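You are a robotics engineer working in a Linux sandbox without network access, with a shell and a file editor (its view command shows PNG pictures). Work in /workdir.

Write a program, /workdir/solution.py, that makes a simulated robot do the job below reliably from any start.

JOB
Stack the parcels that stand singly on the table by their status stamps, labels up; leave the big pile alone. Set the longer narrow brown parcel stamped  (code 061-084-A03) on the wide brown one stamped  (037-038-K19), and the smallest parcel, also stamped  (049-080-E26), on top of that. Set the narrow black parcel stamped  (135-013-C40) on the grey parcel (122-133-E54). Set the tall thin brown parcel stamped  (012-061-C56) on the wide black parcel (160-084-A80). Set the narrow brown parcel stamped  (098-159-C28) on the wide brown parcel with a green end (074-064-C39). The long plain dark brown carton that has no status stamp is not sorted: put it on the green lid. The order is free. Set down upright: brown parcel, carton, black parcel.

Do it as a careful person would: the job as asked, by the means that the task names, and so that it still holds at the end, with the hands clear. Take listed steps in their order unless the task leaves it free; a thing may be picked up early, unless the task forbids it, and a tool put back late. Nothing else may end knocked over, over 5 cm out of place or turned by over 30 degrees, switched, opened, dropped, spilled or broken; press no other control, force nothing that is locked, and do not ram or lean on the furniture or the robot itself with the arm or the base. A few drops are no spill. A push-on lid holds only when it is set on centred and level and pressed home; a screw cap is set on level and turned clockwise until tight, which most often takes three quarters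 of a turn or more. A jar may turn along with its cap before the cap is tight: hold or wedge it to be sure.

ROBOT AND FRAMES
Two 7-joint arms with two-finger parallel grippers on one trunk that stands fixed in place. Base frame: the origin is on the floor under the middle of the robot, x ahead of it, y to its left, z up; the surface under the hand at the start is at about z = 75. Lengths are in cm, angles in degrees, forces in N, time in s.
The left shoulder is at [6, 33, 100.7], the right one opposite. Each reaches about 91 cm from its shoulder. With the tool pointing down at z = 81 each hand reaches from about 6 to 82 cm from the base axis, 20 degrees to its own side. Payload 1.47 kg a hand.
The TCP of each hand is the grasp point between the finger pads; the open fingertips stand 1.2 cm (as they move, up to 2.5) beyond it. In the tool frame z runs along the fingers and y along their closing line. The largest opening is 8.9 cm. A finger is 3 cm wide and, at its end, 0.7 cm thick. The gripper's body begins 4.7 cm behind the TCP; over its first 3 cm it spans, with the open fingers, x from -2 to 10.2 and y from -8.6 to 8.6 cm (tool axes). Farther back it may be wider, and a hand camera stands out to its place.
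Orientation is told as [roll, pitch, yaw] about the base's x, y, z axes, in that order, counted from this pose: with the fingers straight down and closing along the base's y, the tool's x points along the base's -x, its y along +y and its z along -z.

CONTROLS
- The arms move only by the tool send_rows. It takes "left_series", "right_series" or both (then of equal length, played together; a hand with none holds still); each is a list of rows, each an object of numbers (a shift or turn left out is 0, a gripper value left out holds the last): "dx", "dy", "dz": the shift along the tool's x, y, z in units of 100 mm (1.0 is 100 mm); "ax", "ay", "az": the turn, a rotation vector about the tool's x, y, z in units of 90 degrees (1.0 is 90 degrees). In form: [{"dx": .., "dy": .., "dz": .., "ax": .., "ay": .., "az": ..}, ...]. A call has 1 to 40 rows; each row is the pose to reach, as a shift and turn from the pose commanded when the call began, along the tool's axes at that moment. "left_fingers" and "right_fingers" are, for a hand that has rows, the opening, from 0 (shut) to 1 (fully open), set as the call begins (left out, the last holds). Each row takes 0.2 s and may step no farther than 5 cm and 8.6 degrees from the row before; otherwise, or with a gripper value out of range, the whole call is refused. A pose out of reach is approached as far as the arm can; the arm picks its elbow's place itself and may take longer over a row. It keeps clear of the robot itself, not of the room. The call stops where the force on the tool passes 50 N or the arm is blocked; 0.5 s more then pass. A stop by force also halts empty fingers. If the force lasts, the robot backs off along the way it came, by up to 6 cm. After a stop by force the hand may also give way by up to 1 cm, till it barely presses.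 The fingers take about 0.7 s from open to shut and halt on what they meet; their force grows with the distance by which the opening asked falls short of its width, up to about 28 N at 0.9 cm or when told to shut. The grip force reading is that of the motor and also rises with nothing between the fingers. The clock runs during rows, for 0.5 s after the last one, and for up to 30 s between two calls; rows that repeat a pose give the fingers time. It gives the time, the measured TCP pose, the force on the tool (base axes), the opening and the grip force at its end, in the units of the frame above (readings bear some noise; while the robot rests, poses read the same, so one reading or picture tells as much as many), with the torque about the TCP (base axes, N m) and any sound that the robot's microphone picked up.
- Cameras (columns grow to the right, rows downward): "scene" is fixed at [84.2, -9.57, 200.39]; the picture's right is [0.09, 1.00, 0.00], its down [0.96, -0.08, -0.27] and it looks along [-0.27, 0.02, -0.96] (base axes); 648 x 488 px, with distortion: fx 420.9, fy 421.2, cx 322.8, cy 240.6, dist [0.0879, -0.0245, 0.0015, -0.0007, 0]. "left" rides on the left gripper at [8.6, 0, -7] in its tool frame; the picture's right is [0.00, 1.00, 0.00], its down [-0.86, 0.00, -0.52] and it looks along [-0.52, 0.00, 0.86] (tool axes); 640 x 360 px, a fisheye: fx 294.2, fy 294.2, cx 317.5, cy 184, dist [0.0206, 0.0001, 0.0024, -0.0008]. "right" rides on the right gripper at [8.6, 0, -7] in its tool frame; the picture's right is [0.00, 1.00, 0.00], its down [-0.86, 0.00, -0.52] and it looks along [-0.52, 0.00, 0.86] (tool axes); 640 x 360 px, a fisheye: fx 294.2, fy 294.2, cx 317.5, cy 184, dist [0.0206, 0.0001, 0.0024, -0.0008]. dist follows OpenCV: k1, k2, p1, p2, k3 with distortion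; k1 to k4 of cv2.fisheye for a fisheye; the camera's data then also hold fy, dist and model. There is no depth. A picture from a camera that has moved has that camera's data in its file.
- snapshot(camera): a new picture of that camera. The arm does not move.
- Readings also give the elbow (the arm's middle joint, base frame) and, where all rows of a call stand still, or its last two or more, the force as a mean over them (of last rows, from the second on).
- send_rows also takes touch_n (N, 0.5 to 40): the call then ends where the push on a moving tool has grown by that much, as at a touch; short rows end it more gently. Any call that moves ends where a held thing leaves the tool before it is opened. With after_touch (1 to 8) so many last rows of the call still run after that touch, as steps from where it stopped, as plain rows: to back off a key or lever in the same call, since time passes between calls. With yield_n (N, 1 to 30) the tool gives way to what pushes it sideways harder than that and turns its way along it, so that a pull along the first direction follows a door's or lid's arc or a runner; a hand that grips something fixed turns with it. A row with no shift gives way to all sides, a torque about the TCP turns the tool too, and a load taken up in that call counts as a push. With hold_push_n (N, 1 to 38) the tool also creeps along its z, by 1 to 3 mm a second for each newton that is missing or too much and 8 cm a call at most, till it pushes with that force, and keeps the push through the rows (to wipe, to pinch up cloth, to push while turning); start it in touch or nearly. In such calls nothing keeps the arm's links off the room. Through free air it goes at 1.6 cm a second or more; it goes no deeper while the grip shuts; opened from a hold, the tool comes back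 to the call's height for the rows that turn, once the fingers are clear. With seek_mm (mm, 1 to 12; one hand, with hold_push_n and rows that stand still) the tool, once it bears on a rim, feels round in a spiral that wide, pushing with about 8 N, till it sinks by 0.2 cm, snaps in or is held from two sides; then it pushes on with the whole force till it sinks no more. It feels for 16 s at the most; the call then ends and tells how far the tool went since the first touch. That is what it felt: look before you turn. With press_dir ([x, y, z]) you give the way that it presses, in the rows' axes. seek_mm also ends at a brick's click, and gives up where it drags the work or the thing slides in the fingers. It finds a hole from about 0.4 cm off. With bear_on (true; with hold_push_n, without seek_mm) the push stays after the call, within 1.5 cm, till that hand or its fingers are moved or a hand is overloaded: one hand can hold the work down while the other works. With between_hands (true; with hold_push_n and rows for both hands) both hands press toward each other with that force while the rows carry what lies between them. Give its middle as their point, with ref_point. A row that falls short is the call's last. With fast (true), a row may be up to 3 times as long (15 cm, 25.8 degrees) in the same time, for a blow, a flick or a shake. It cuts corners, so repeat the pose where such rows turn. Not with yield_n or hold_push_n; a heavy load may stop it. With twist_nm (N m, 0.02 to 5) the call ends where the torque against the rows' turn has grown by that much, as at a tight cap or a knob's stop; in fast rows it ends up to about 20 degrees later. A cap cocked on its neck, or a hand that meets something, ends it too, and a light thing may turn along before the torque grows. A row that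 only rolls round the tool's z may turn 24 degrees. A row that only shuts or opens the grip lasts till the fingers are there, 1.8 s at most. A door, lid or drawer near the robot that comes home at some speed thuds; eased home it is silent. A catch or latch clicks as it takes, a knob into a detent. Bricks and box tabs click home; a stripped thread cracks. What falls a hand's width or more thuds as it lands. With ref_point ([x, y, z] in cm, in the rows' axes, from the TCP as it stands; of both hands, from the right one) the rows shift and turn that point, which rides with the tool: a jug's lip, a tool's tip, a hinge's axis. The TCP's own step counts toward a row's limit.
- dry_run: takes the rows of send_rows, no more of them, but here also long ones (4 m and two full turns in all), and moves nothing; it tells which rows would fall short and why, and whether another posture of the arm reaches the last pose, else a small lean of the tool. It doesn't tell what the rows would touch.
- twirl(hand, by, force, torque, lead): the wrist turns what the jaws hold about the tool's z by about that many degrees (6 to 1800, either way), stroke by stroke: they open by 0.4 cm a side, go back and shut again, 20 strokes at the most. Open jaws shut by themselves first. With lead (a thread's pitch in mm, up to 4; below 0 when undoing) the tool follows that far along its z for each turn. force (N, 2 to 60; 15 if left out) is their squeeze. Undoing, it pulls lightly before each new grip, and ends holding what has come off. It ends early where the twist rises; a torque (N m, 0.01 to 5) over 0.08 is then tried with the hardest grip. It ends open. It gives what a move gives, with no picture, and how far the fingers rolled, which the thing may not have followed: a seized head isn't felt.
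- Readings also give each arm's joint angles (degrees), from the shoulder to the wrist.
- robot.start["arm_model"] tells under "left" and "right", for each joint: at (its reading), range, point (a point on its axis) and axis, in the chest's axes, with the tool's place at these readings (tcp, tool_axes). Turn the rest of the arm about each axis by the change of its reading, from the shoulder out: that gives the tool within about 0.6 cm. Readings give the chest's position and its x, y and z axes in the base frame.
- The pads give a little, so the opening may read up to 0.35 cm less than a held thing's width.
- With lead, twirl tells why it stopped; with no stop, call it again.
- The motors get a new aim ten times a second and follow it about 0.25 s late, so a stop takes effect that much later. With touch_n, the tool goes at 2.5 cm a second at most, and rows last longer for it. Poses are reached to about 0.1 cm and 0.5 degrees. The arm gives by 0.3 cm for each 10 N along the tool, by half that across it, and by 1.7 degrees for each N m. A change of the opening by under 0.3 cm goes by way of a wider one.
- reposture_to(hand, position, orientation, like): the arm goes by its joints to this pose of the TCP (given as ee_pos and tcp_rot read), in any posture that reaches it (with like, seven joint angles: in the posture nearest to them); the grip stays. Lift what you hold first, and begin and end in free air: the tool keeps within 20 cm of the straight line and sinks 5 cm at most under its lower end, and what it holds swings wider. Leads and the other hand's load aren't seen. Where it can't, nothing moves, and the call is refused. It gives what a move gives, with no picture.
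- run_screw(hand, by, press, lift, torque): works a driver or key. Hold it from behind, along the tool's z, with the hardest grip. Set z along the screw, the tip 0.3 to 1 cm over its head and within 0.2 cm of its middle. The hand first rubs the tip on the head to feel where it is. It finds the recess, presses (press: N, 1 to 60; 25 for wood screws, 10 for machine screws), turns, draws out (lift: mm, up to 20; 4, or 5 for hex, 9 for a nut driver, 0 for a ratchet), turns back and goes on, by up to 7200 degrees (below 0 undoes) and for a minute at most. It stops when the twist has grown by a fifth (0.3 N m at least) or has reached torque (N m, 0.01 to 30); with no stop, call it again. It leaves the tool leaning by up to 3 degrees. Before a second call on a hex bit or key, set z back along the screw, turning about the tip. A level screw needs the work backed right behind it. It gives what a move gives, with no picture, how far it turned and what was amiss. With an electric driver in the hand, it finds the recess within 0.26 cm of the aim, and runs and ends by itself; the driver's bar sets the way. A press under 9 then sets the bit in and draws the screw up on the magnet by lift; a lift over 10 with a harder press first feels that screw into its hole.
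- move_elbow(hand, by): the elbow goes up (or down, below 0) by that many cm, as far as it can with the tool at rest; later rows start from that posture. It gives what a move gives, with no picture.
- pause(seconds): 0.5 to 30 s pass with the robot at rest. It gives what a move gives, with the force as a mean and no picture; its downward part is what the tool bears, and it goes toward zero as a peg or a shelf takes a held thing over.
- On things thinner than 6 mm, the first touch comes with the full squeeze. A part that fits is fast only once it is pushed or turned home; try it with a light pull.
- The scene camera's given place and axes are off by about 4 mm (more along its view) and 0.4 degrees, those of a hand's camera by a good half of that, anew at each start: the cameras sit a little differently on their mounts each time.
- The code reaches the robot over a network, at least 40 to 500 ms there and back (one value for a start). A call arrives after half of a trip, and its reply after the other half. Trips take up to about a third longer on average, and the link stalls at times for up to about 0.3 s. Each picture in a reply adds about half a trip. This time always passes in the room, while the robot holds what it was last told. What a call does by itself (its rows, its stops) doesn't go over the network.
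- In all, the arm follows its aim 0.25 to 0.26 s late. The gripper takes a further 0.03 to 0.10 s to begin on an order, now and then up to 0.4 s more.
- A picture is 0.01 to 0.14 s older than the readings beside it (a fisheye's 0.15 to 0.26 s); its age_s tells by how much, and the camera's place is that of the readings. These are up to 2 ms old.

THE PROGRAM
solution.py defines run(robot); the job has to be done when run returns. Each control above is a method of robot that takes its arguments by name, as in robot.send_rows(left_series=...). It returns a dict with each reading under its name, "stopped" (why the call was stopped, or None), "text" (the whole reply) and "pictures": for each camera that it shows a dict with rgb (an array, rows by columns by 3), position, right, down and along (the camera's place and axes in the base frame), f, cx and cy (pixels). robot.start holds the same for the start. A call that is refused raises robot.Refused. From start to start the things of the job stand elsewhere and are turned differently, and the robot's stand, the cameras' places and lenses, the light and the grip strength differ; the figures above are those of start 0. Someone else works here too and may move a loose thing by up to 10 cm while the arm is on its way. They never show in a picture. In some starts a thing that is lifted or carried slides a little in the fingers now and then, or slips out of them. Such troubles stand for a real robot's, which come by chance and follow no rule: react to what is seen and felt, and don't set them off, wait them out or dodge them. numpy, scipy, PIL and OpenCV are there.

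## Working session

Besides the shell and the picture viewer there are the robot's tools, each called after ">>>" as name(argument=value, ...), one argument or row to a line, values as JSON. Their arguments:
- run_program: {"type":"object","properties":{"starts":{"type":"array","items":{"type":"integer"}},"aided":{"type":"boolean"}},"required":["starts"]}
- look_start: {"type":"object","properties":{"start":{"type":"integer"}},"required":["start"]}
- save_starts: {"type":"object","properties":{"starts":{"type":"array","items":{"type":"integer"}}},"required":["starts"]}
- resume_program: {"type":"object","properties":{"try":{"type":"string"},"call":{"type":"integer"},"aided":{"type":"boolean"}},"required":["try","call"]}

Start 0 reads:
time: 0.0
left_ee_pos: [37.06, 12.68, 109.98]
left_tcp_rot: [0.0, 0.0, 0.0]
left_wrist_force: [0.7, 0.3, -0.3]
left_ft_torque: [-0.03, 0.01, 0.02]
left_finger_gap: 8.85
left_grip_force: 0.0
left_joint angles: [40.7, -20.5, -6.0, 115.5, -2.1, 85.0, -144.7]
left_elbow: [2.05, 36.85, 129.98]
right_ee_pos: [34.76, -18.05, 113.03]
right_tcp_rot: [0.0, 0.0, 0.0]
right_wrist_force: [0.3, 0.3, -0.5]
right_ft_torque: [0.05, 0.0, -0.01]
right_finger_gap: 8.87
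right_grip_force: 0.0
right_joint angles: [63.9, -32.2, -24.6, 116.2, -12.9, 93.6, -138.1]
right_elbow: [2.85, -44.55, 127.93]
chest position: [0.01, 0.01, 100.7]
chest axes: [[1.0, 0.0, 0.0], [0.0, 1.0, 0.0], [0.0, 0.0, 1.0]]
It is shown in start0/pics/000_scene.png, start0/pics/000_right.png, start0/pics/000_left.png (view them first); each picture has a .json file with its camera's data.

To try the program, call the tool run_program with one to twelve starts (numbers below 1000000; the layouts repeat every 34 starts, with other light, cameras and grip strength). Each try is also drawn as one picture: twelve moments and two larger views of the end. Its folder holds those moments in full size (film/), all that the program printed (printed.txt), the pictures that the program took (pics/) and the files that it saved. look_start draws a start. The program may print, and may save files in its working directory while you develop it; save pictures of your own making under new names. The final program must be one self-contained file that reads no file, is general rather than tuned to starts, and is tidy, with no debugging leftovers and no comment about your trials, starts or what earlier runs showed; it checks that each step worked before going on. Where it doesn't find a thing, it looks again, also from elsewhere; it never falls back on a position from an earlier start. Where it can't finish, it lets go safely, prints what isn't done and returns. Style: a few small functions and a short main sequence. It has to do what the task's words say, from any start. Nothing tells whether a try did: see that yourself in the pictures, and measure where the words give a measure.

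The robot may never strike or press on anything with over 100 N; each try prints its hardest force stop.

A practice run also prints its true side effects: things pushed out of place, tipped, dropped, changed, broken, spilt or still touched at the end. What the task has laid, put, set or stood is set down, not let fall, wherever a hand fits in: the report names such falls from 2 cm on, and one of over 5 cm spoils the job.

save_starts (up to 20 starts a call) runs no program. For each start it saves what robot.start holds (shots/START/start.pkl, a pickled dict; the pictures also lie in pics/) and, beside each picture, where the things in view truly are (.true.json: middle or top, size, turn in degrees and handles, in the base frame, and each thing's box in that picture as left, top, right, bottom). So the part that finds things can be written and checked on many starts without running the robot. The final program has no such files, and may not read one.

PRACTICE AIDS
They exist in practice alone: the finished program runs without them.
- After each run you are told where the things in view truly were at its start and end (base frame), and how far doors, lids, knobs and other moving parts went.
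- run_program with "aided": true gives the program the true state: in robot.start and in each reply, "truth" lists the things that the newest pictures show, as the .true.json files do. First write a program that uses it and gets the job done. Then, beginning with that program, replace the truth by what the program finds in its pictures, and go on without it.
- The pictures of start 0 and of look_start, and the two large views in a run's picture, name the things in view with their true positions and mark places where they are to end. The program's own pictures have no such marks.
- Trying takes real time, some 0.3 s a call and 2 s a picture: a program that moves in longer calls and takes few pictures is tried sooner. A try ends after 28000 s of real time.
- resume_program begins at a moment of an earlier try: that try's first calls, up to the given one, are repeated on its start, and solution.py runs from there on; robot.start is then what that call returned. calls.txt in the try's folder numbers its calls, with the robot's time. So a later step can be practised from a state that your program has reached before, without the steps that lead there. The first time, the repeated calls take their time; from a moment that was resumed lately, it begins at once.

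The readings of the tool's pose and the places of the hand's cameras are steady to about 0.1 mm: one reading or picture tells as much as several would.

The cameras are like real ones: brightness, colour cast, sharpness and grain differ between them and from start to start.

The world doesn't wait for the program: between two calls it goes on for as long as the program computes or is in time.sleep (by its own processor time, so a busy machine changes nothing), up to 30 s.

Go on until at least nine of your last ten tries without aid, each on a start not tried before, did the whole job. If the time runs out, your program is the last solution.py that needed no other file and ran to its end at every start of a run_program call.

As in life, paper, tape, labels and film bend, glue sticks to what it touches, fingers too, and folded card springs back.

```bash
cd /workdir; ls -laR . | head -50; cat start0/pics/*.json; nproc; free -g; python3 -c "import cv2, numpy, scipy, sys; print(cv2.__version__, numpy.__version__, scipy.__version__, sys.version)"; pip list 2>/dev/null
```

```text
.:
total 16
drwxr-xr-x  4 agent agent 4096 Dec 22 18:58 .
drwxr-xr-x 22 root  root  4096 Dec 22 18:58 ..
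drwxr-xr-x  2 agent agent 4096 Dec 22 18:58 pics
drwxr-xr-x  3 agent agent 4096 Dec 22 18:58 start0

./pics:
total 8
drwxr-xr-x 2 agent agent 4096 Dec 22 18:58 .
drwxr-xr-x 4 agent agent 4096 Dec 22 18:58 ..

./start0:
total 12
drwxr-xr-x 3 agent agent 4096 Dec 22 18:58 .
drwxr-xr-x 4 agent agent 4096 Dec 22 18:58 ..
drwxr-xr-x 2 agent agent 4096 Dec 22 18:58 pics

./start0/pics:
total 1060
drwxr-xr-x 2 agent agent   4096 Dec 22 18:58 .
drwxr-xr-x 3 agent agent   4096 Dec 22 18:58 ..
-rw-r--r-- 1 agent agent    270 Jan  1  1970 000_left.json
-rw-r--r-- 1 agent agent 320902 Jan  1  1970 000_left.png
-rw-r--r-- 1 agent agent    269 Jan  1  1970 000_right.json
-rw-r--r-- 1 agent agent 329682 Jan  1  1970 000_right.png
-rw-r--r-- 1 agent agent    273 Jan  1  1970 000_scene.json
-rw-r--r-- 1 agent agent 406053 Jan  1  1970 000_scene.png
{"position": [28.41, 12.68, 116.97], "right": [0.0011, 1.0, 0.0002], "down": [0.8555, -0.0011, 0.5179], "along": [0.5179, -0.0004, -0.8555], "f": 294.2, "cx": 317.5, "cy": 184.0, "fy": 294.2, "dist": [0.0206, 0.0001, 0.0024, -0.0008], "model": "fisheye", "age_s": 0.189}{"position": [26.19, -17.96, 120.12], "right": [0.0015, 1.0, -0.0], "down": [0.8554, -0.0012, 0.5178], "along": [0.5178, -0.0008, -0.8554], "f": 294.2, "cx": 317.5, "cy": 184.0, "fy": 294.2, "dist": [0.0206, 0.0001, 0.0024, -0.0008], "model": "fisheye", "age_s": 0.221}{"position": [84.2, -9.57, 200.39], "right": [0.0854, 0.9964, 0.0], "down": [0.9591, -0.0822, -0.2708], "along": [-0.2698, 0.0231, -0.9626], "f": 420.9, "cx": 322.8, "cy": 240.6, "fy": 421.2, "dist": [0.0879, -0.0245, 0.0015, -0.0007, 0], "model": "radial", "age_s": 0.094}2
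               total        used        free      shared  buff/cache   available
Mem:               3           0           3           0           0           3
Swap:              0           0           0
4.12.0 2.3.5 1.16.1 3.13.15 (main, Aug  5 2026, 12:25:43) [GCC 15.3.0]
```

View /workdir/start0/pics/000_scene.png

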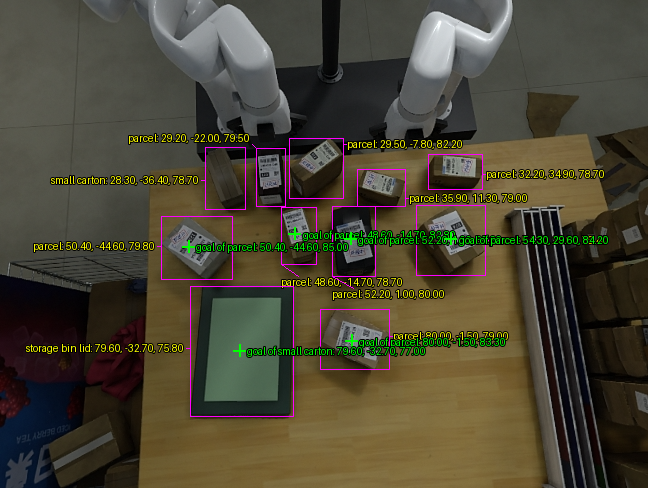

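View /workdir/start0/pics/000_right.png

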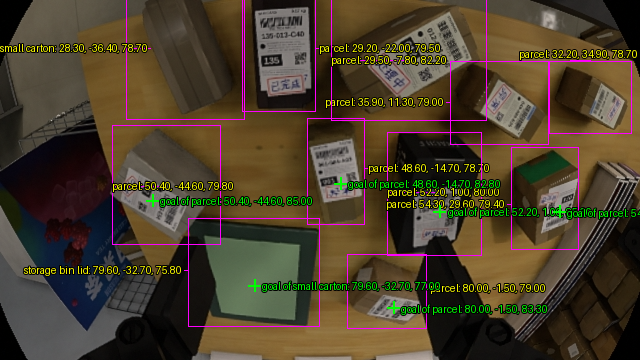

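View /workdir/start0/pics/000_left.png

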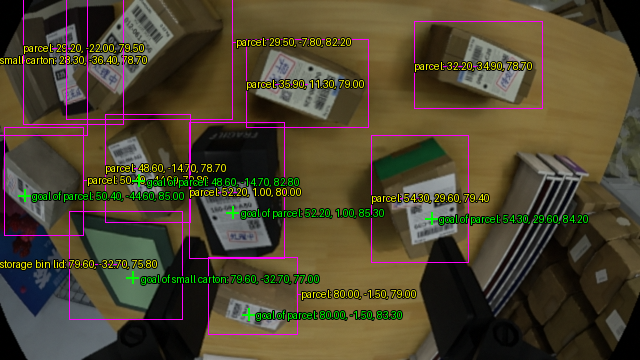

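>>> save_starts(
  starts=[0,1,2,3,4,5,6,7,8,9,10,11,12,13,14,15,16,17,18,19],
)

```text
shots/0: start.pkl, pics/000_scene.true.json, pics/000_right.true.json, pics/000_left.true.json
shots/1: start.pkl, pics/000_scene.true.json, pics/000_right.true.json, pics/000_left.true.json
shots/2: start.pkl, pics/000_scene.true.json, pics/000_right.true.json, pics/000_left.true.json
shots/3: start.pkl, pics/000_scene.true.json, pics/000_right.true.json, pics/000_left.true.json
shots/4: start.pkl, pics/000_scene.true.json, pics/000_right.true.json, pics/000_left.true.json
shots/5: start.pkl, pics/000_scene.true.json, pics/000_right.true.json, pics/000_left.true.json
shots/6: start.pkl, pics/000_scene.true.json, pics/000_right.true.json, pics/000_left.true.json
shots/7: start.pkl, pics/000_scene.true.json, pics/000_right.true.json, pics/000_left.true.json
shots/8: start.pkl, pics/000_scene.true.json, pics/000_right.true.json, pics/000_left.true.json
shots/9: start.pkl, pics/000_scene.true.json, pics/000_right.true.json, pics/000_left.true.json
shots/10: start.pkl, pics/000_scene.true.json, pics/000_right.true.json, pics/000_left.true.json
shots/11: start.pkl, pics/000_scene.true.json, pics/000_right.true.json, pics/000_left.true.json
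shots/12: start.pkl, pics/000_scene.true.json, pics/000_right.true.json, pics/000_left.true.json
shots/13: start.pkl, pics/000_scene.true.json, pics/000_right.true.json, pics/000_left.true.json
shots/14: start.pkl, pics/000_scene.true.json, pics/000_right.true.json, pics/000_left.true.json
shots/15: start.pkl, pics/000_scene.true.json, pics/000_right.true.json, pics/000_left.true.json
shots/16: start.pkl, pics/000_scene.true.json, pics/000_right.true.json, pics/000_left.true.json
shots/17: start.pkl, pics/000_scene.true.json, pics/000_right.true.json, pics/000_left.true.json
shots/18: start.pkl, pics/000_scene.true.json, pics/000_right.true.json, pics/000_left.true.json
shots/19: start.pkl, pics/000_scene.true.json, pics/000_right.true.json, pics/000_left.true.json
```

```bash
cd /workdir; ls -la shots/0 shots/0/pics; cat shots/0/pics/000_scene.true.json; python3 -c "
import pickle
d=pickle.load(open('shots/0/start.pkl','rb'))
for k,v in d.items():
    if k=='pictures':
        for c,p in v.items(): print(c,{a:(b if a!='rgb' else b.shape) for a,b in p.items()})
    else: print(k,repr(v))
"
```

```text
shots/0:
total 2296
drwxr-xr-x  3 agent agent    4096 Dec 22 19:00 .
drwxr-xr-x 22 agent agent    4096 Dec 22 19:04 ..
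drwxr-xr-x  2 agent agent    4096 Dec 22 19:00 pics
-rw-r--r--  1 agent agent 2336007 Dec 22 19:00 start.pkl

shots/0/pics:
total 1048
drwxr-xr-x 2 agent agent   4096 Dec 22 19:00 .
drwxr-xr-x 3 agent agent   4096 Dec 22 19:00 ..
-rw-r--r-- 1 agent agent    270 Jan  1  1970 000_left.json
-rw-r--r-- 1 agent agent 309904 Jan  1  1970 000_left.png
-rw-r--r-- 1 agent agent   1778 Jan  1  1970 000_left.true.json
-rw-r--r-- 1 agent agent    269 Jan  1  1970 000_right.json
-rw-r--r-- 1 agent agent 323098 Jan  1  1970 000_right.png
-rw-r--r-- 1 agent agent   1784 Jan  1  1970 000_right.true.json
-rw-r--r-- 1 agent agent    273 Jan  1  1970 000_scene.json
-rw-r--r-- 1 agent agent 402695 Jan  1  1970 000_scene.png
-rw-r--r-- 1 agent agent   1787 Jan  1  1970 000_scene.true.json
{"time_s": 0.0, "things": [{"name": "parcel", "centre": [48.6, -14.7, 78.7], "size": [15.0, 7.2, 7.5], "yaw": -170.0, "tilt": 0, "foot_top_z": [75.0, 82.5], "box": [281, 207, 316, 264]}, {"name": "parcel", "centre": [80.0, -1.5, 79.0], "size": [16.5, 10.6, 8.0], "yaw": -120.0, "tilt": 0, "foot_top_z": [75.0, 83.0], "box": [320, 309, 389, 369]}, {"name": "parcel", "centre": [35.9, 11.3, 79.0], "size": [13.0, 6.8, 8.0], "yaw": -114.0, "tilt": 0, "foot_top_z": [75.0, 83.0], "box": [357, 169, 405, 206]}, {"name": "small carton", "centre": [28.3, -36.4, 78.7], "size": [17.0, 7.0, 7.5], "yaw": 17.0, "tilt": 0, "foot_top_z": [75.0, 82.5], "box": [205, 147, 245, 209]}, {"name": "storage bin lid", "centre": [79.6, -32.7, 75.8], "size": [27.2, 35.2, 1.7], "yaw": 85.0, "tilt": 0, "foot_top_z": [75.0, 76.7], "box": [190, 286, 293, 416]}, {"name": "parcel", "centre": [29.2, -22.0, 79.5], "size": [15.0, 7.4, 9.0], "yaw": 0.0, "tilt": 0, "foot_top_z": [75.0, 84.0], "box": [256, 148, 285, 206]}, {"name": "parcel", "centre":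 [50.4, -44.6, 79.8], "size": [15.0, 11.0, 9.7], "yaw": -133.0, "tilt": 0, "foot_top_z": [75.0, 84.7], "box": [161, 216, 232, 279]}, {"name": "parcel", "centre": [29.5, -7.8, 82.2], "size": [15.0, 7.0, 14.5], "yaw": -58.0, "tilt": 0, "foot_top_z": [75.0, 89.5], "box": [289, 138, 343, 198]}, {"name": "parcel", "centre": [52.2, 1.0, 80.0], "size": [18.5, 11.0, 10.0], "yaw": 0.0, "tilt": 0, "foot_top_z": [75.0, 85.0], "box": [332, 206, 375, 276]}, {"name": "parcel", "centre": [32.2, 34.9, 78.7], "size": [14.5, 7.2, 7.5], "yaw": 80.0, "tilt": 0, "foot_top_z": [75.0, 82.5], "box": [428, 154, 482, 189]}, {"name": "parcel", "centre": [54.3, 29.6, 79.4], "size": [16.0, 11.0, 8.9], "yaw": 25.0, "tilt": 0, "foot_top_z": [75.0, 83.9], "box": [416, 205, 485, 275]}]}stopped None
text 'time: 0.0\nleft_ee_pos: [37.06, 12.68, 109.98]\nleft_tcp_rot: [0.0, 0.0, 0.0]\nleft_wrist_force: [0.7, 0.3, -0.3]\nleft_ft_torque: [-0.03, 0.01, 0.02]\nleft_finger_gap: 8.85\nleft_grip_force: 0.0\nleft_joint angles: [40.7, -20.5, -6.0, 115.5, -2.1, 85.0, -144.7]\nleft_elbow: [2.05, 36.85, 129.98]\nright_ee_pos: [34.76, -18.05, 113.03]\nright_tcp_rot: [0.0, 0.0, 0.0]\nright_wrist_force: [0.3, 0.3, -0.5]\nright_ft_torque: [0.05, 0.0, -0.01]\nright_finger_gap: 8.87\nright_grip_force: 0.0\nright_joint angles: [63.9, -32.2, -24.6, 116.2, -12.9, 93.6, -138.1]\nright_elbow: [2.85, -44.55, 127.93]\nchest position: [0.01, 0.01, 100.7]\nchest axes: [[1.0, 0.0, 0.0], [0.0, 1.0, 0.0], [0.0, 0.0, 1.0]]'
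time 0.0
left_ee_pos [37.06, 12.68, 109.98]
left_tcp_rot [0.0, 0.0, 0.0]
left_wrist_force [0.7, 0.3, -0.3]
left_ft_torque [-0.03, 0.01, 0.02]
left_finger_gap 8.85
left_grip_force 0.0
left_joint angles [40.7, -20.5, -6.0, 115.5, -2.1, 85.0, -144.7]
left_elbow [2.05, 36.85, 129.98]
right_ee_pos [34.76, -18.05, 113.03]
right_tcp_rot [0.0, 0.0, 0.0]
right_wrist_force [0.3, 0.3, -0.5]
right_ft_torque [0.05, 0.0, -0.01]
right_finger_gap 8.87
right_grip_force 0.0
right_joint angles [63.9, -32.2, -24.6, 116.2, -12.9, 93.6, -138.1]
right_elbow [2.85, -44.55, 127.93]
chest position [0.01, 0.01, 100.7]
chest axes [[1.0, 0.0, 0.0], [0.0, 1.0, 0.0], [0.0, 0.0, 1.0]]
scene {'position': array([ 84.2 ,  -9.57, 200.39]), 'right': array([0.0854, 0.9964, 0.    ]), 'down': array([ 0.9591, -0.0822, -0.2708]), 'along': array([-0.2698,  0.0231, -0.9626]), 'f': 420.9, 'cx': 322.8, 'cy': 240.6, 'fy': 421.2, 'dist': array([ 0.0879, -0.0245,  0.0015, -0.0007,  0.    ]), 'model': 'radial', 'age_s': 0.094, 'rgb': (488, 648, 3)}
right {'position': array([ 26.19, -17.96, 120.12]), 'right': array([ 0.0015,  1.    , -0.    ]), 'down': array([ 0.8554, -0.0012,  0.5178]), 'along': array([ 5.178e-01, -8.000e-04, -8.554e-01]), 'f': 294.2, 'cx': 317.5, 'cy': 184.0, 'fy': 294.2, 'dist': array([ 0.0206,  0.0001,  0.0024, -0.0008]), 'model': 'fisheye', 'age_s': 0.221, 'rgb': (360, 640, 3)}
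left {'position': array([ 28.41,  12.68, 116.97]), 'right': array([1.1e-03, 1.0e+00, 2.0e-04]), 'down': array([ 0.8555, -0.0011,  0.5179]), 'along': array([ 5.179e-01, -4.000e-04, -8.555e-01]), 'f': 294.2, 'cx': 317.5, 'cy': 184.0, 'fy': 294.2, 'dist': array([ 0.0206,  0.0001,  0.0024, -0.0008]), 'model': 'fisheye', 'age_s': 0.189, 'rgb': (360, 640, 3)}
arm_model {'left': {'at': [40.72, -20.54, -6.01, 115.48, -2.11, 84.95, -144.72], 'range': [[-175.0, 175.0], [-116.0, 118.0], [-175.0, 175.0], [-3.0, 181.0], [-175.0, 175.0], [-95.0, 178.0], [-175.0, 175.0]], 'point': [[6.0, 33.0, 0.0], [6.0, 33.0, 0.0], [-1.79, 39.71, 27.44], [2.27, 36.93, 29.27], [30.85, 17.07, 33.97], [30.85, 17.07, 33.97], [37.05, 12.68, 24.27]], 'axis': [[0.0, 0.0, -1.0], [0.6524, 0.7579, 0.0], [0.2659, -0.2289, -0.9365], [0.5745, 0.8177, -0.0367], [-0.8132, 0.5753, 0.0879], [0.5775, 0.8164, 0.0], [-0.0001, 0.0001, 1.0]], 'slides': [False, False, False, False, False, False, False], 'tcp': [37.05, 12.68, 9.29], 'tool_axes': [[-1.0, -0.0001, -0.0001], [-0.0001, 1.0, -0.0001], [0.0001, -0.0001, -1.0]]}, 'right': {'at': [63.87, -32.23, -24.57, 116.16, -12.85, 93.58, -138.08], 'range': [[-175.0, 175.0], [-116.0, 118.0], [-175.0, 175.0], [-3.0, 181.0], [-175.0, 175.0], [-95.0, 178.0], [-175.0, 175.0]], 'point': [[6.0, -33.0, 0.0], [6.0, -33.0, 0.0], [-0.88, -47.03, 24.79], [2.86, -44.36, 27.33], [29.09, -23.12, 37.01], [29.09, -23.12, 37.01], [34.75, -18.05, 27.31]], 'axis': [[0.0, 0.0, 1.0], [-0.8978, 0.4404, 0.0], [-0.2348, -0.4788, 0.8459], [-0.6617, 0.7163, 0.2217], [0.7427, 0.6668, 0.0623], [-0.668, 0.7441, -0.0003], [0.0002, -0.0003, -1.0]], 'slides': [False, False, False, False, False, False, False], 'tcp': [34.75, -18.05, 12.33], 'tool_axes': [[-1.0, 0.0001, -0.0002], [0.0001, 1.0, -0.0003], [0.0002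, -0.0003, -1.0]]}}
```

```bash
cd /workdir; mkdir -p dev; cat > dev/mont.py <<'E'
import cv2, numpy as np, sys
def mont(ims, cols):
    h=max(i.shape[0] for i in ims); w=max(i.shape[1] for i in ims)
    rows=(len(ims)+cols-1)//cols
    o=np.zeros((rows*h,cols*w,3),np.uint8)
    for k,i in enumerate(ims):
        o[k//cols*h:k//cols*h+i.shape[0],k%cols*w:k%cols*w+i.shape[1]]=i
    return o
E
python3 -c "
import sys; sys.path.insert(0,'dev')
from mont import *
for a in (0,9):
    ims=[]
    for s in range(a+1,a+10):
        i=cv2.imread(f'shots/{s}/pics/000_scene.png'); cv2.putText(i,str(s),(5,25),0,1,(0,255,255),2); ims.append(i)
    cv2.imwrite(f'dev/m{a}.png',mont(ims,3))
"
python3 - <<'E'
import json,pickle
for s in range(20):
    t=json.load(open(f'shots/{s}/pics/000_scene.true.json'))['things']
    d=pickle.load(open(f'shots/{s}/start.pkl','rb'))
    print(s,d['left_ee_pos'],d['right_ee_pos'],d['left_tcp_rot'],d['chest position'],d['pictures']['scene']['position'])
    if s<8:
      for o in t: print('   ',o['name'],o['centre'],o['size'],o['yaw'],o['tilt'],o['foot_top_z'])
E
```

```text
0 [37.06, 12.68, 109.98] [34.76, -18.05, 113.03] [0.0, 0.0, 0.0] [0.01, 0.01, 100.7] [ 84.2   -9.57 200.39]
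    parcel [48.6, -14.7, 78.7] [15.0, 7.2, 7.5] -170.0 0 [75.0, 82.5]
    parcel [80.0, -1.5, 79.0] [16.5, 10.6, 8.0] -120.0 0 [75.0, 83.0]
    parcel [35.9, 11.3, 79.0] [13.0, 6.8, 8.0] -114.0 0 [75.0, 83.0]
    small carton [28.3, -36.4, 78.7] [17.0, 7.0, 7.5] 17.0 0 [75.0, 82.5]
    storage bin lid [79.6, -32.7, 75.8] [27.2, 35.2, 1.7] 85.0 0 [75.0, 76.7]
    parcel [29.2, -22.0, 79.5] [15.0, 7.4, 9.0] 0.0 0 [75.0, 84.0]
    parcel [50.4, -44.6, 79.8] [15.0, 11.0, 9.7] -133.0 0 [75.0, 84.7]
    parcel [29.5, -7.8, 82.2] [15.0, 7.0, 14.5] -58.0 0 [75.0, 89.5]
    parcel [52.2, 1.0, 80.0] [18.5, 11.0, 10.0] 0.0 0 [75.0, 85.0]
    parcel [32.2, 34.9, 78.7] [14.5, 7.2, 7.5] 80.0 0 [75.0, 82.5]
    parcel [54.3, 29.6, 79.4] [16.0, 11.0, 8.9] 25.0 0 [75.0, 83.9]
1 [38.34, 7.99, 111.04] [36.33, -28.66, 113.0] [0.0, 0.0, 0.0] [0.02, 0.0, 100.7] [105.07   3.76 206.59]
    parcel [55.1, -19.8, 78.7] [15.0, 7.2, 7.5] 51.0 0 [75.0, 82.5]
    parcel [79.0, -3.1, 79.0] [16.5, 10.6, 8.0] -90.0 0 [75.0, 83.0]
    parcel [41.6, 12.0, 79.0] [13.0, 6.8, 8.0] 32.0 0 [75.0, 83.0]
    small carton [35.2, -47.5, 78.7] [17.0, 7.0, 7.5] 102.0 0 [75.0, 82.5]
    storage bin lid [96.1, -46.5, 75.8] [27.2, 35.2, 1.7] -42.0 0 [75.0, 76.7]
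    parcel [36.6, -21.6, 79.5] [15.0, 7.4, 9.0] 171.0 0 [75.0, 84.0]
    parcel [53.9, -48.4, 79.8] [15.0, 11.0, 9.7] -159.0 0 [75.0, 84.7]
    parcel [30.0, -5.4, 82.2] [15.0, 7.0, 14.5] 32.0 0 [75.0, 89.5]
    parcel [60.0, -0.1, 80.0] [18.5, 11.0, 10.0] 0.0 0 [75.0, 85.0]
    parcel [27.7, 22.9, 78.7] [14.5, 7.2, 7.5] 93.0 0 [75.0, 82.5]
    parcel [62.3, 16.7, 79.4] [16.0, 11.0, 8.9] 167.0 0 [75.0, 83.9]
2 [38.42, 7.45, 113.89] [41.04, -27.3, 109.12] [0.0, 0.0, 0.0] [-0.0, -0.01, 100.7] [ 72.42  17.12 199.25]
    parcel [48.3, -13.0, 78.7] [15.0, 7.2, 7.5] 0.0 0 [75.0, 82.5]
    parcel [76.2, 2.5, 79.0] [16.5, 10.6, 8.0] 71.0 0 [75.0, 83.0]
    parcel [26.5, 15.3, 79.0] [13.0, 6.8, 8.0] -169.0 0 [75.0, 83.0]
    small carton [40.0, -46.1, 78.7] [17.0, 7.0, 7.5] -162.0 0 [75.0, 82.5]
    storage bin lid [78.0, -28.9, 75.8] [27.2, 35.2, 1.7] 81.0 0 [75.0, 76.7]
    parcel [30.9, -23.7, 79.5] [15.0, 7.4, 9.0] 114.0 0 [75.0, 84.0]
    parcel [49.2, -26.0, 79.8] [15.0, 11.0, 9.7] 179.0 0 [75.0, 84.7]
    parcel [28.3, -3.4, 82.2] [15.0, 7.0, 14.5] 59.0 0 [75.0, 89.5]
    parcel [57.8, 8.3, 80.0] [18.5, 11.0, 10.0] -88.0 0 [75.0, 85.0]
    parcel [34.7, 31.6, 78.7] [14.5, 7.2, 7.5] -123.0 0 [75.0, 82.5]
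    parcel [53.3, 30.0, 79.4] [16.0, 11.0, 8.9] -116.0 0 [75.0, 83.9]
3 [38.49, 7.24, 107.93] [33.77, -19.82, 113.25] [0.0, 0.0, 0.0] [-0.01, 0.01, 100.69] [ 78.86 -40.7  204.06]
    parcel [55.4, -14.3, 78.7] [15.0, 7.2, 7.5] -46.0 0 [75.0, 82.5]
    parcel [83.9, -0.3, 79.0] [16.5, 10.6, 8.0] -158.0 0 [75.0, 83.0]
    parcel [37.3, 12.5, 79.0] [13.0, 6.8, 8.0] 134.0 0 [75.0, 83.0]
    small carton [30.6, -41.1, 78.7] [17.0, 7.0, 7.5] -113.0 0 [75.0, 82.5]
    storage bin lid [91.4, -34.7, 75.8] [27.2, 35.2, 1.7] 13.0 0 [75.0, 76.7]
    parcel [30.3, -19.9, 79.5] [15.0, 7.4, 9.0] -173.0 0 [75.0, 84.0]
    parcel [58.5, -44.0, 79.8] [15.0, 11.0, 9.7] 124.0 0 [75.0, 84.7]
    parcel [36.4, -4.2, 82.2] [15.0, 7.0, 14.5] 9.0 0 [75.0, 89.5]
    parcel [61.3, 5.2, 80.0] [18.5, 11.0, 10.0] -165.0 0 [75.0, 85.0]
    parcel [38.6, 35.7, 78.7] [14.5, 7.2, 7.5] 33.0 0 [75.0, 82.5]
    parcel [60.0, 22.0, 79.4] [16.0, 11.0, 8.9] 0.0 0 [75.0, 83.9]
4 [39.05, 2.84, 105.11] [30.23, -24.92, 117.89] [0.0, 0.0, 0.0] [0.01, -0.02, 100.71] [ 74.43 -11.   209.48]
    parcel [49.3, -18.0, 78.7] [15.0, 7.2, 7.5] 0.0 0 [75.0, 82.5]
    parcel [77.9, -4.0, 79.0] [16.5, 10.6, 8.0] 173.0 0 [75.0, 83.0]
    parcel [31.4, 15.5, 79.0] [13.0, 6.8, 8.0] -139.0 0 [75.0, 83.0]
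    small carton [31.2, -55.3, 78.7] [17.0, 7.0, 7.5] -175.0 0 [75.0, 82.5]
    storage bin lid [79.3, -43.4, 75.8] [27.2, 35.2, 1.7] -84.0 0 [75.0, 76.7]
    parcel [30.1, -24.8, 79.5] [15.0, 7.4, 9.0] 58.0 0 [75.0, 84.0]
    parcel [49.3, -33.7, 79.8] [15.0, 11.0, 9.7] 82.0 0 [75.0, 84.7]
    parcel [28.2, -6.2, 82.2] [15.0, 7.0, 14.5] 169.0 0 [75.0, 89.5]
    parcel [51.4, 2.5, 80.0] [18.5, 11.0, 10.0] -108.0 0 [75.0, 85.0]
    parcel [33.0, 33.0, 78.7] [14.5, 7.2, 7.5] 4.0 0 [75.0, 82.5]
    parcel [52.3, 22.0, 79.4] [16.0, 11.0, 8.9] 0.0 0 [75.0, 83.9]
5 [39.24, 24.53, 108.46] [37.02, -12.84, 117.34] [0.0, 0.0, 0.0] [-0.0, -0.02, 100.7] [ 67.25  19.84 206.  ]
    parcel [64.8, -3.0, 78.7] [15.0, 7.2, 7.5] 0.0 0 [75.0, 82.5]
    parcel [88.7, 14.1, 79.0] [16.5, 10.6, 8.0] 150.0 0 [75.0, 83.0]
    parcel [36.4, 24.8, 79.0] [13.0, 6.8, 8.0] -11.0 0 [75.0, 83.0]
    small carton [39.9, -36.6, 78.7] [17.0, 7.0, 7.5] -18.0 0 [75.0, 82.5]
    storage bin lid [92.2, -21.0, 75.8] [27.2, 35.2, 1.7] -6.0 0 [75.0, 76.7]
    parcel [38.7, -5.6, 79.5] [15.0, 7.4, 9.0] 148.0 0 [75.0, 84.0]
    parcel [64.5, -18.0, 79.8] [15.0, 11.0, 9.7] 137.0 0 [75.0, 84.7]
    parcel [48.5, 10.1, 82.2] [15.0, 7.0, 14.5] -22.0 0 [75.0, 89.5]
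    parcel [67.8, 16.0, 80.0] [18.5, 11.0, 10.0] 0.0 0 [75.0, 85.0]
    parcel [43.9, 38.0, 78.7] [14.5, 7.2, 7.5] -91.0 0 [75.0, 82.5]
    parcel [67.3, 31.7, 79.4] [16.0, 11.0, 8.9] -11.0 0 [75.0, 83.9]
6 [37.59, 10.98, 116.12] [35.25, -17.0, 111.81] [0.0, 0.0, 0.0] [-0.01, 0.0, 100.7] [ 90.85 -11.57 204.32]
    parcel [47.6, -13.0, 78.7] [15.0, 7.2, 7.5] 0.0 0 [75.0, 82.5]
    parcel [75.7, 6.2, 79.0] [16.5, 10.6, 8.0] 125.0 0 [75.0, 83.0]
    parcel [29.4, 16.4, 79.0] [13.0, 6.8, 8.0] -11.0 0 [75.0, 83.0]
    small carton [43.3, -46.2, 78.7] [17.0, 7.0, 7.5] 162.0 0 [75.0, 82.5]
    storage bin lid [87.6, -33.7, 75.8] [27.2, 35.2, 1.7] 174.0 0 [75.0, 76.7]
    parcel [31.9, -25.0, 79.5] [15.0, 7.4, 9.0] 90.0 0 [75.0, 84.0]
    parcel [47.6, -33.0, 79.8] [15.0, 11.0, 9.7] 0.0 0 [75.0, 84.7]
    parcel [25.9, 1.4, 82.2] [15.0, 7.0, 14.5] -68.0 0 [75.0, 89.5]
    parcel [49.3, 9.0, 80.0] [18.5, 11.0, 10.0] 129.0 0 [75.0, 85.0]
    parcel [29.7, 29.8, 78.7] [14.5, 7.2, 7.5] -27.0 0 [75.0, 82.5]
    parcel [50.6, 27.0, 79.4] [16.0, 11.0, 8.9] 0.0 0 [75.0, 83.9]
7 [37.9, 9.83, 116.72] [35.27, -29.96, 111.44] [0.0, 0.0, 0.0] [-0.01, -0.01, 100.71] [ 74.23  -5.03 209.03]
    parcel [54.1, -20.3, 78.7] [15.0, 7.2, 7.5] 82.0 0 [75.0, 82.5]
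    parcel [79.3, -1.9, 79.0] [16.5, 10.6, 8.0] -92.0 0 [75.0, 83.0]
    parcel [35.3, 5.2, 79.0] [13.0, 6.8, 8.0] 99.0 0 [75.0, 83.0]
    small carton [41.5, -43.1, 78.7] [17.0, 7.0, 7.5] -94.0 0 [75.0, 82.5]
    storage bin lid [85.6, -36.2, 75.8] [27.2, 35.2, 1.7] -96.0 0 [75.0, 76.7]
    parcel [42.0, -23.8, 79.5] [15.0, 7.4, 9.0] -72.0 0 [75.0, 84.0]
    parcel [55.4, -42.9, 79.8] [15.0, 11.0, 9.7] 111.0 0 [75.0, 84.7]
    parcel [28.7, -12.3, 82.2] [15.0, 7.0, 14.5] 78.0 0 [75.0, 89.5]
    parcel [59.0, -0.2, 80.0] [18.5, 11.0, 10.0] -36.0 0 [75.0, 85.0]
    parcel [33.3, 29.5, 78.7] [14.5, 7.2, 7.5] -143.0 0 [75.0, 82.5]
    parcel [57.8, 25.7, 79.4] [16.0, 11.0, 8.9] 77.0 0 [75.0, 83.9]
8 [38.41, 7.68, 112.24] [39.9, -23.42, 109.74] [0.0, 0.0, 0.0] [-0.03, -0.02, 100.7] [ 64.89  -6.52 212.03]
9 [31.81, 3.88, 116.64] [36.02, -29.03, 109.38] [0.0, 0.0, 0.0] [0.02, 0.0, 100.72] [106.94 -34.78 209.88]
10 [34.07, 19.29, 113.4] [35.02, -17.54, 111.86] [0.0, 0.0, 0.0] [-0.0, -0.02, 100.7] [ 69.82  38.88 202.48]
11 [38.37, 7.91, 107.37] [41.13, -21.23, 109.22] [0.0, 0.0, 0.0] [0.0, 0.0, 100.7] [ 67.82  -8.74 209.11]
12 [36.76, 13.47, 117.5] [37.22, -12.17, 117.78] [0.0, 0.0, 0.0] [0.01, -0.01, 100.73] [ 66.62  29.34 208.31]
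13 [37.01, 12.78, 114.8] [35.75, -15.94, 110.18] [0.0, 0.0, 0.0] [0.01, 0.01, 100.71] [ 66.44  35.5  196.18]
14 [37.85, 26.64, 113.14] [37.56, -11.06, 109.2] [0.0, -0.1, 0.0] [0.0, 0.01, 100.7] [ 86.63 -28.19 211.76]
15 [40.22, 22.93, 108.38] [37.07, -12.56, 115.89] [0.0, 0.0, 0.0] [0.01, 0.01, 100.69] [ 66.5   28.   197.74]
16 [42.11, 19.21, 107.34] [35.93, -15.56, 117.11] [0.0, 0.0, 0.0] [0.01, -0.0, 100.7] [ 83.27  19.22 201.48]
17 [38.25, 8.45, 110.94] [34.16, -19.13, 113.26] [0.0, 0.0, 0.0] [0.02, 0.0, 100.7] [ 61.48  31.06 200.12]
18 [38.36, 7.88, 111.07] [35.63, -16.26, 110.07] [0.0, 0.0, 0.0] [0.02, 0.01, 100.7] [ 75.44 -15.03 212.18]
19 [36.0, 15.44, 111.72] [36.94, -12.95, 111.34] [0.0, 0.0, 0.0] [0.0, -0.0, 100.73] [ 79.46  -2.38 207.07]
```

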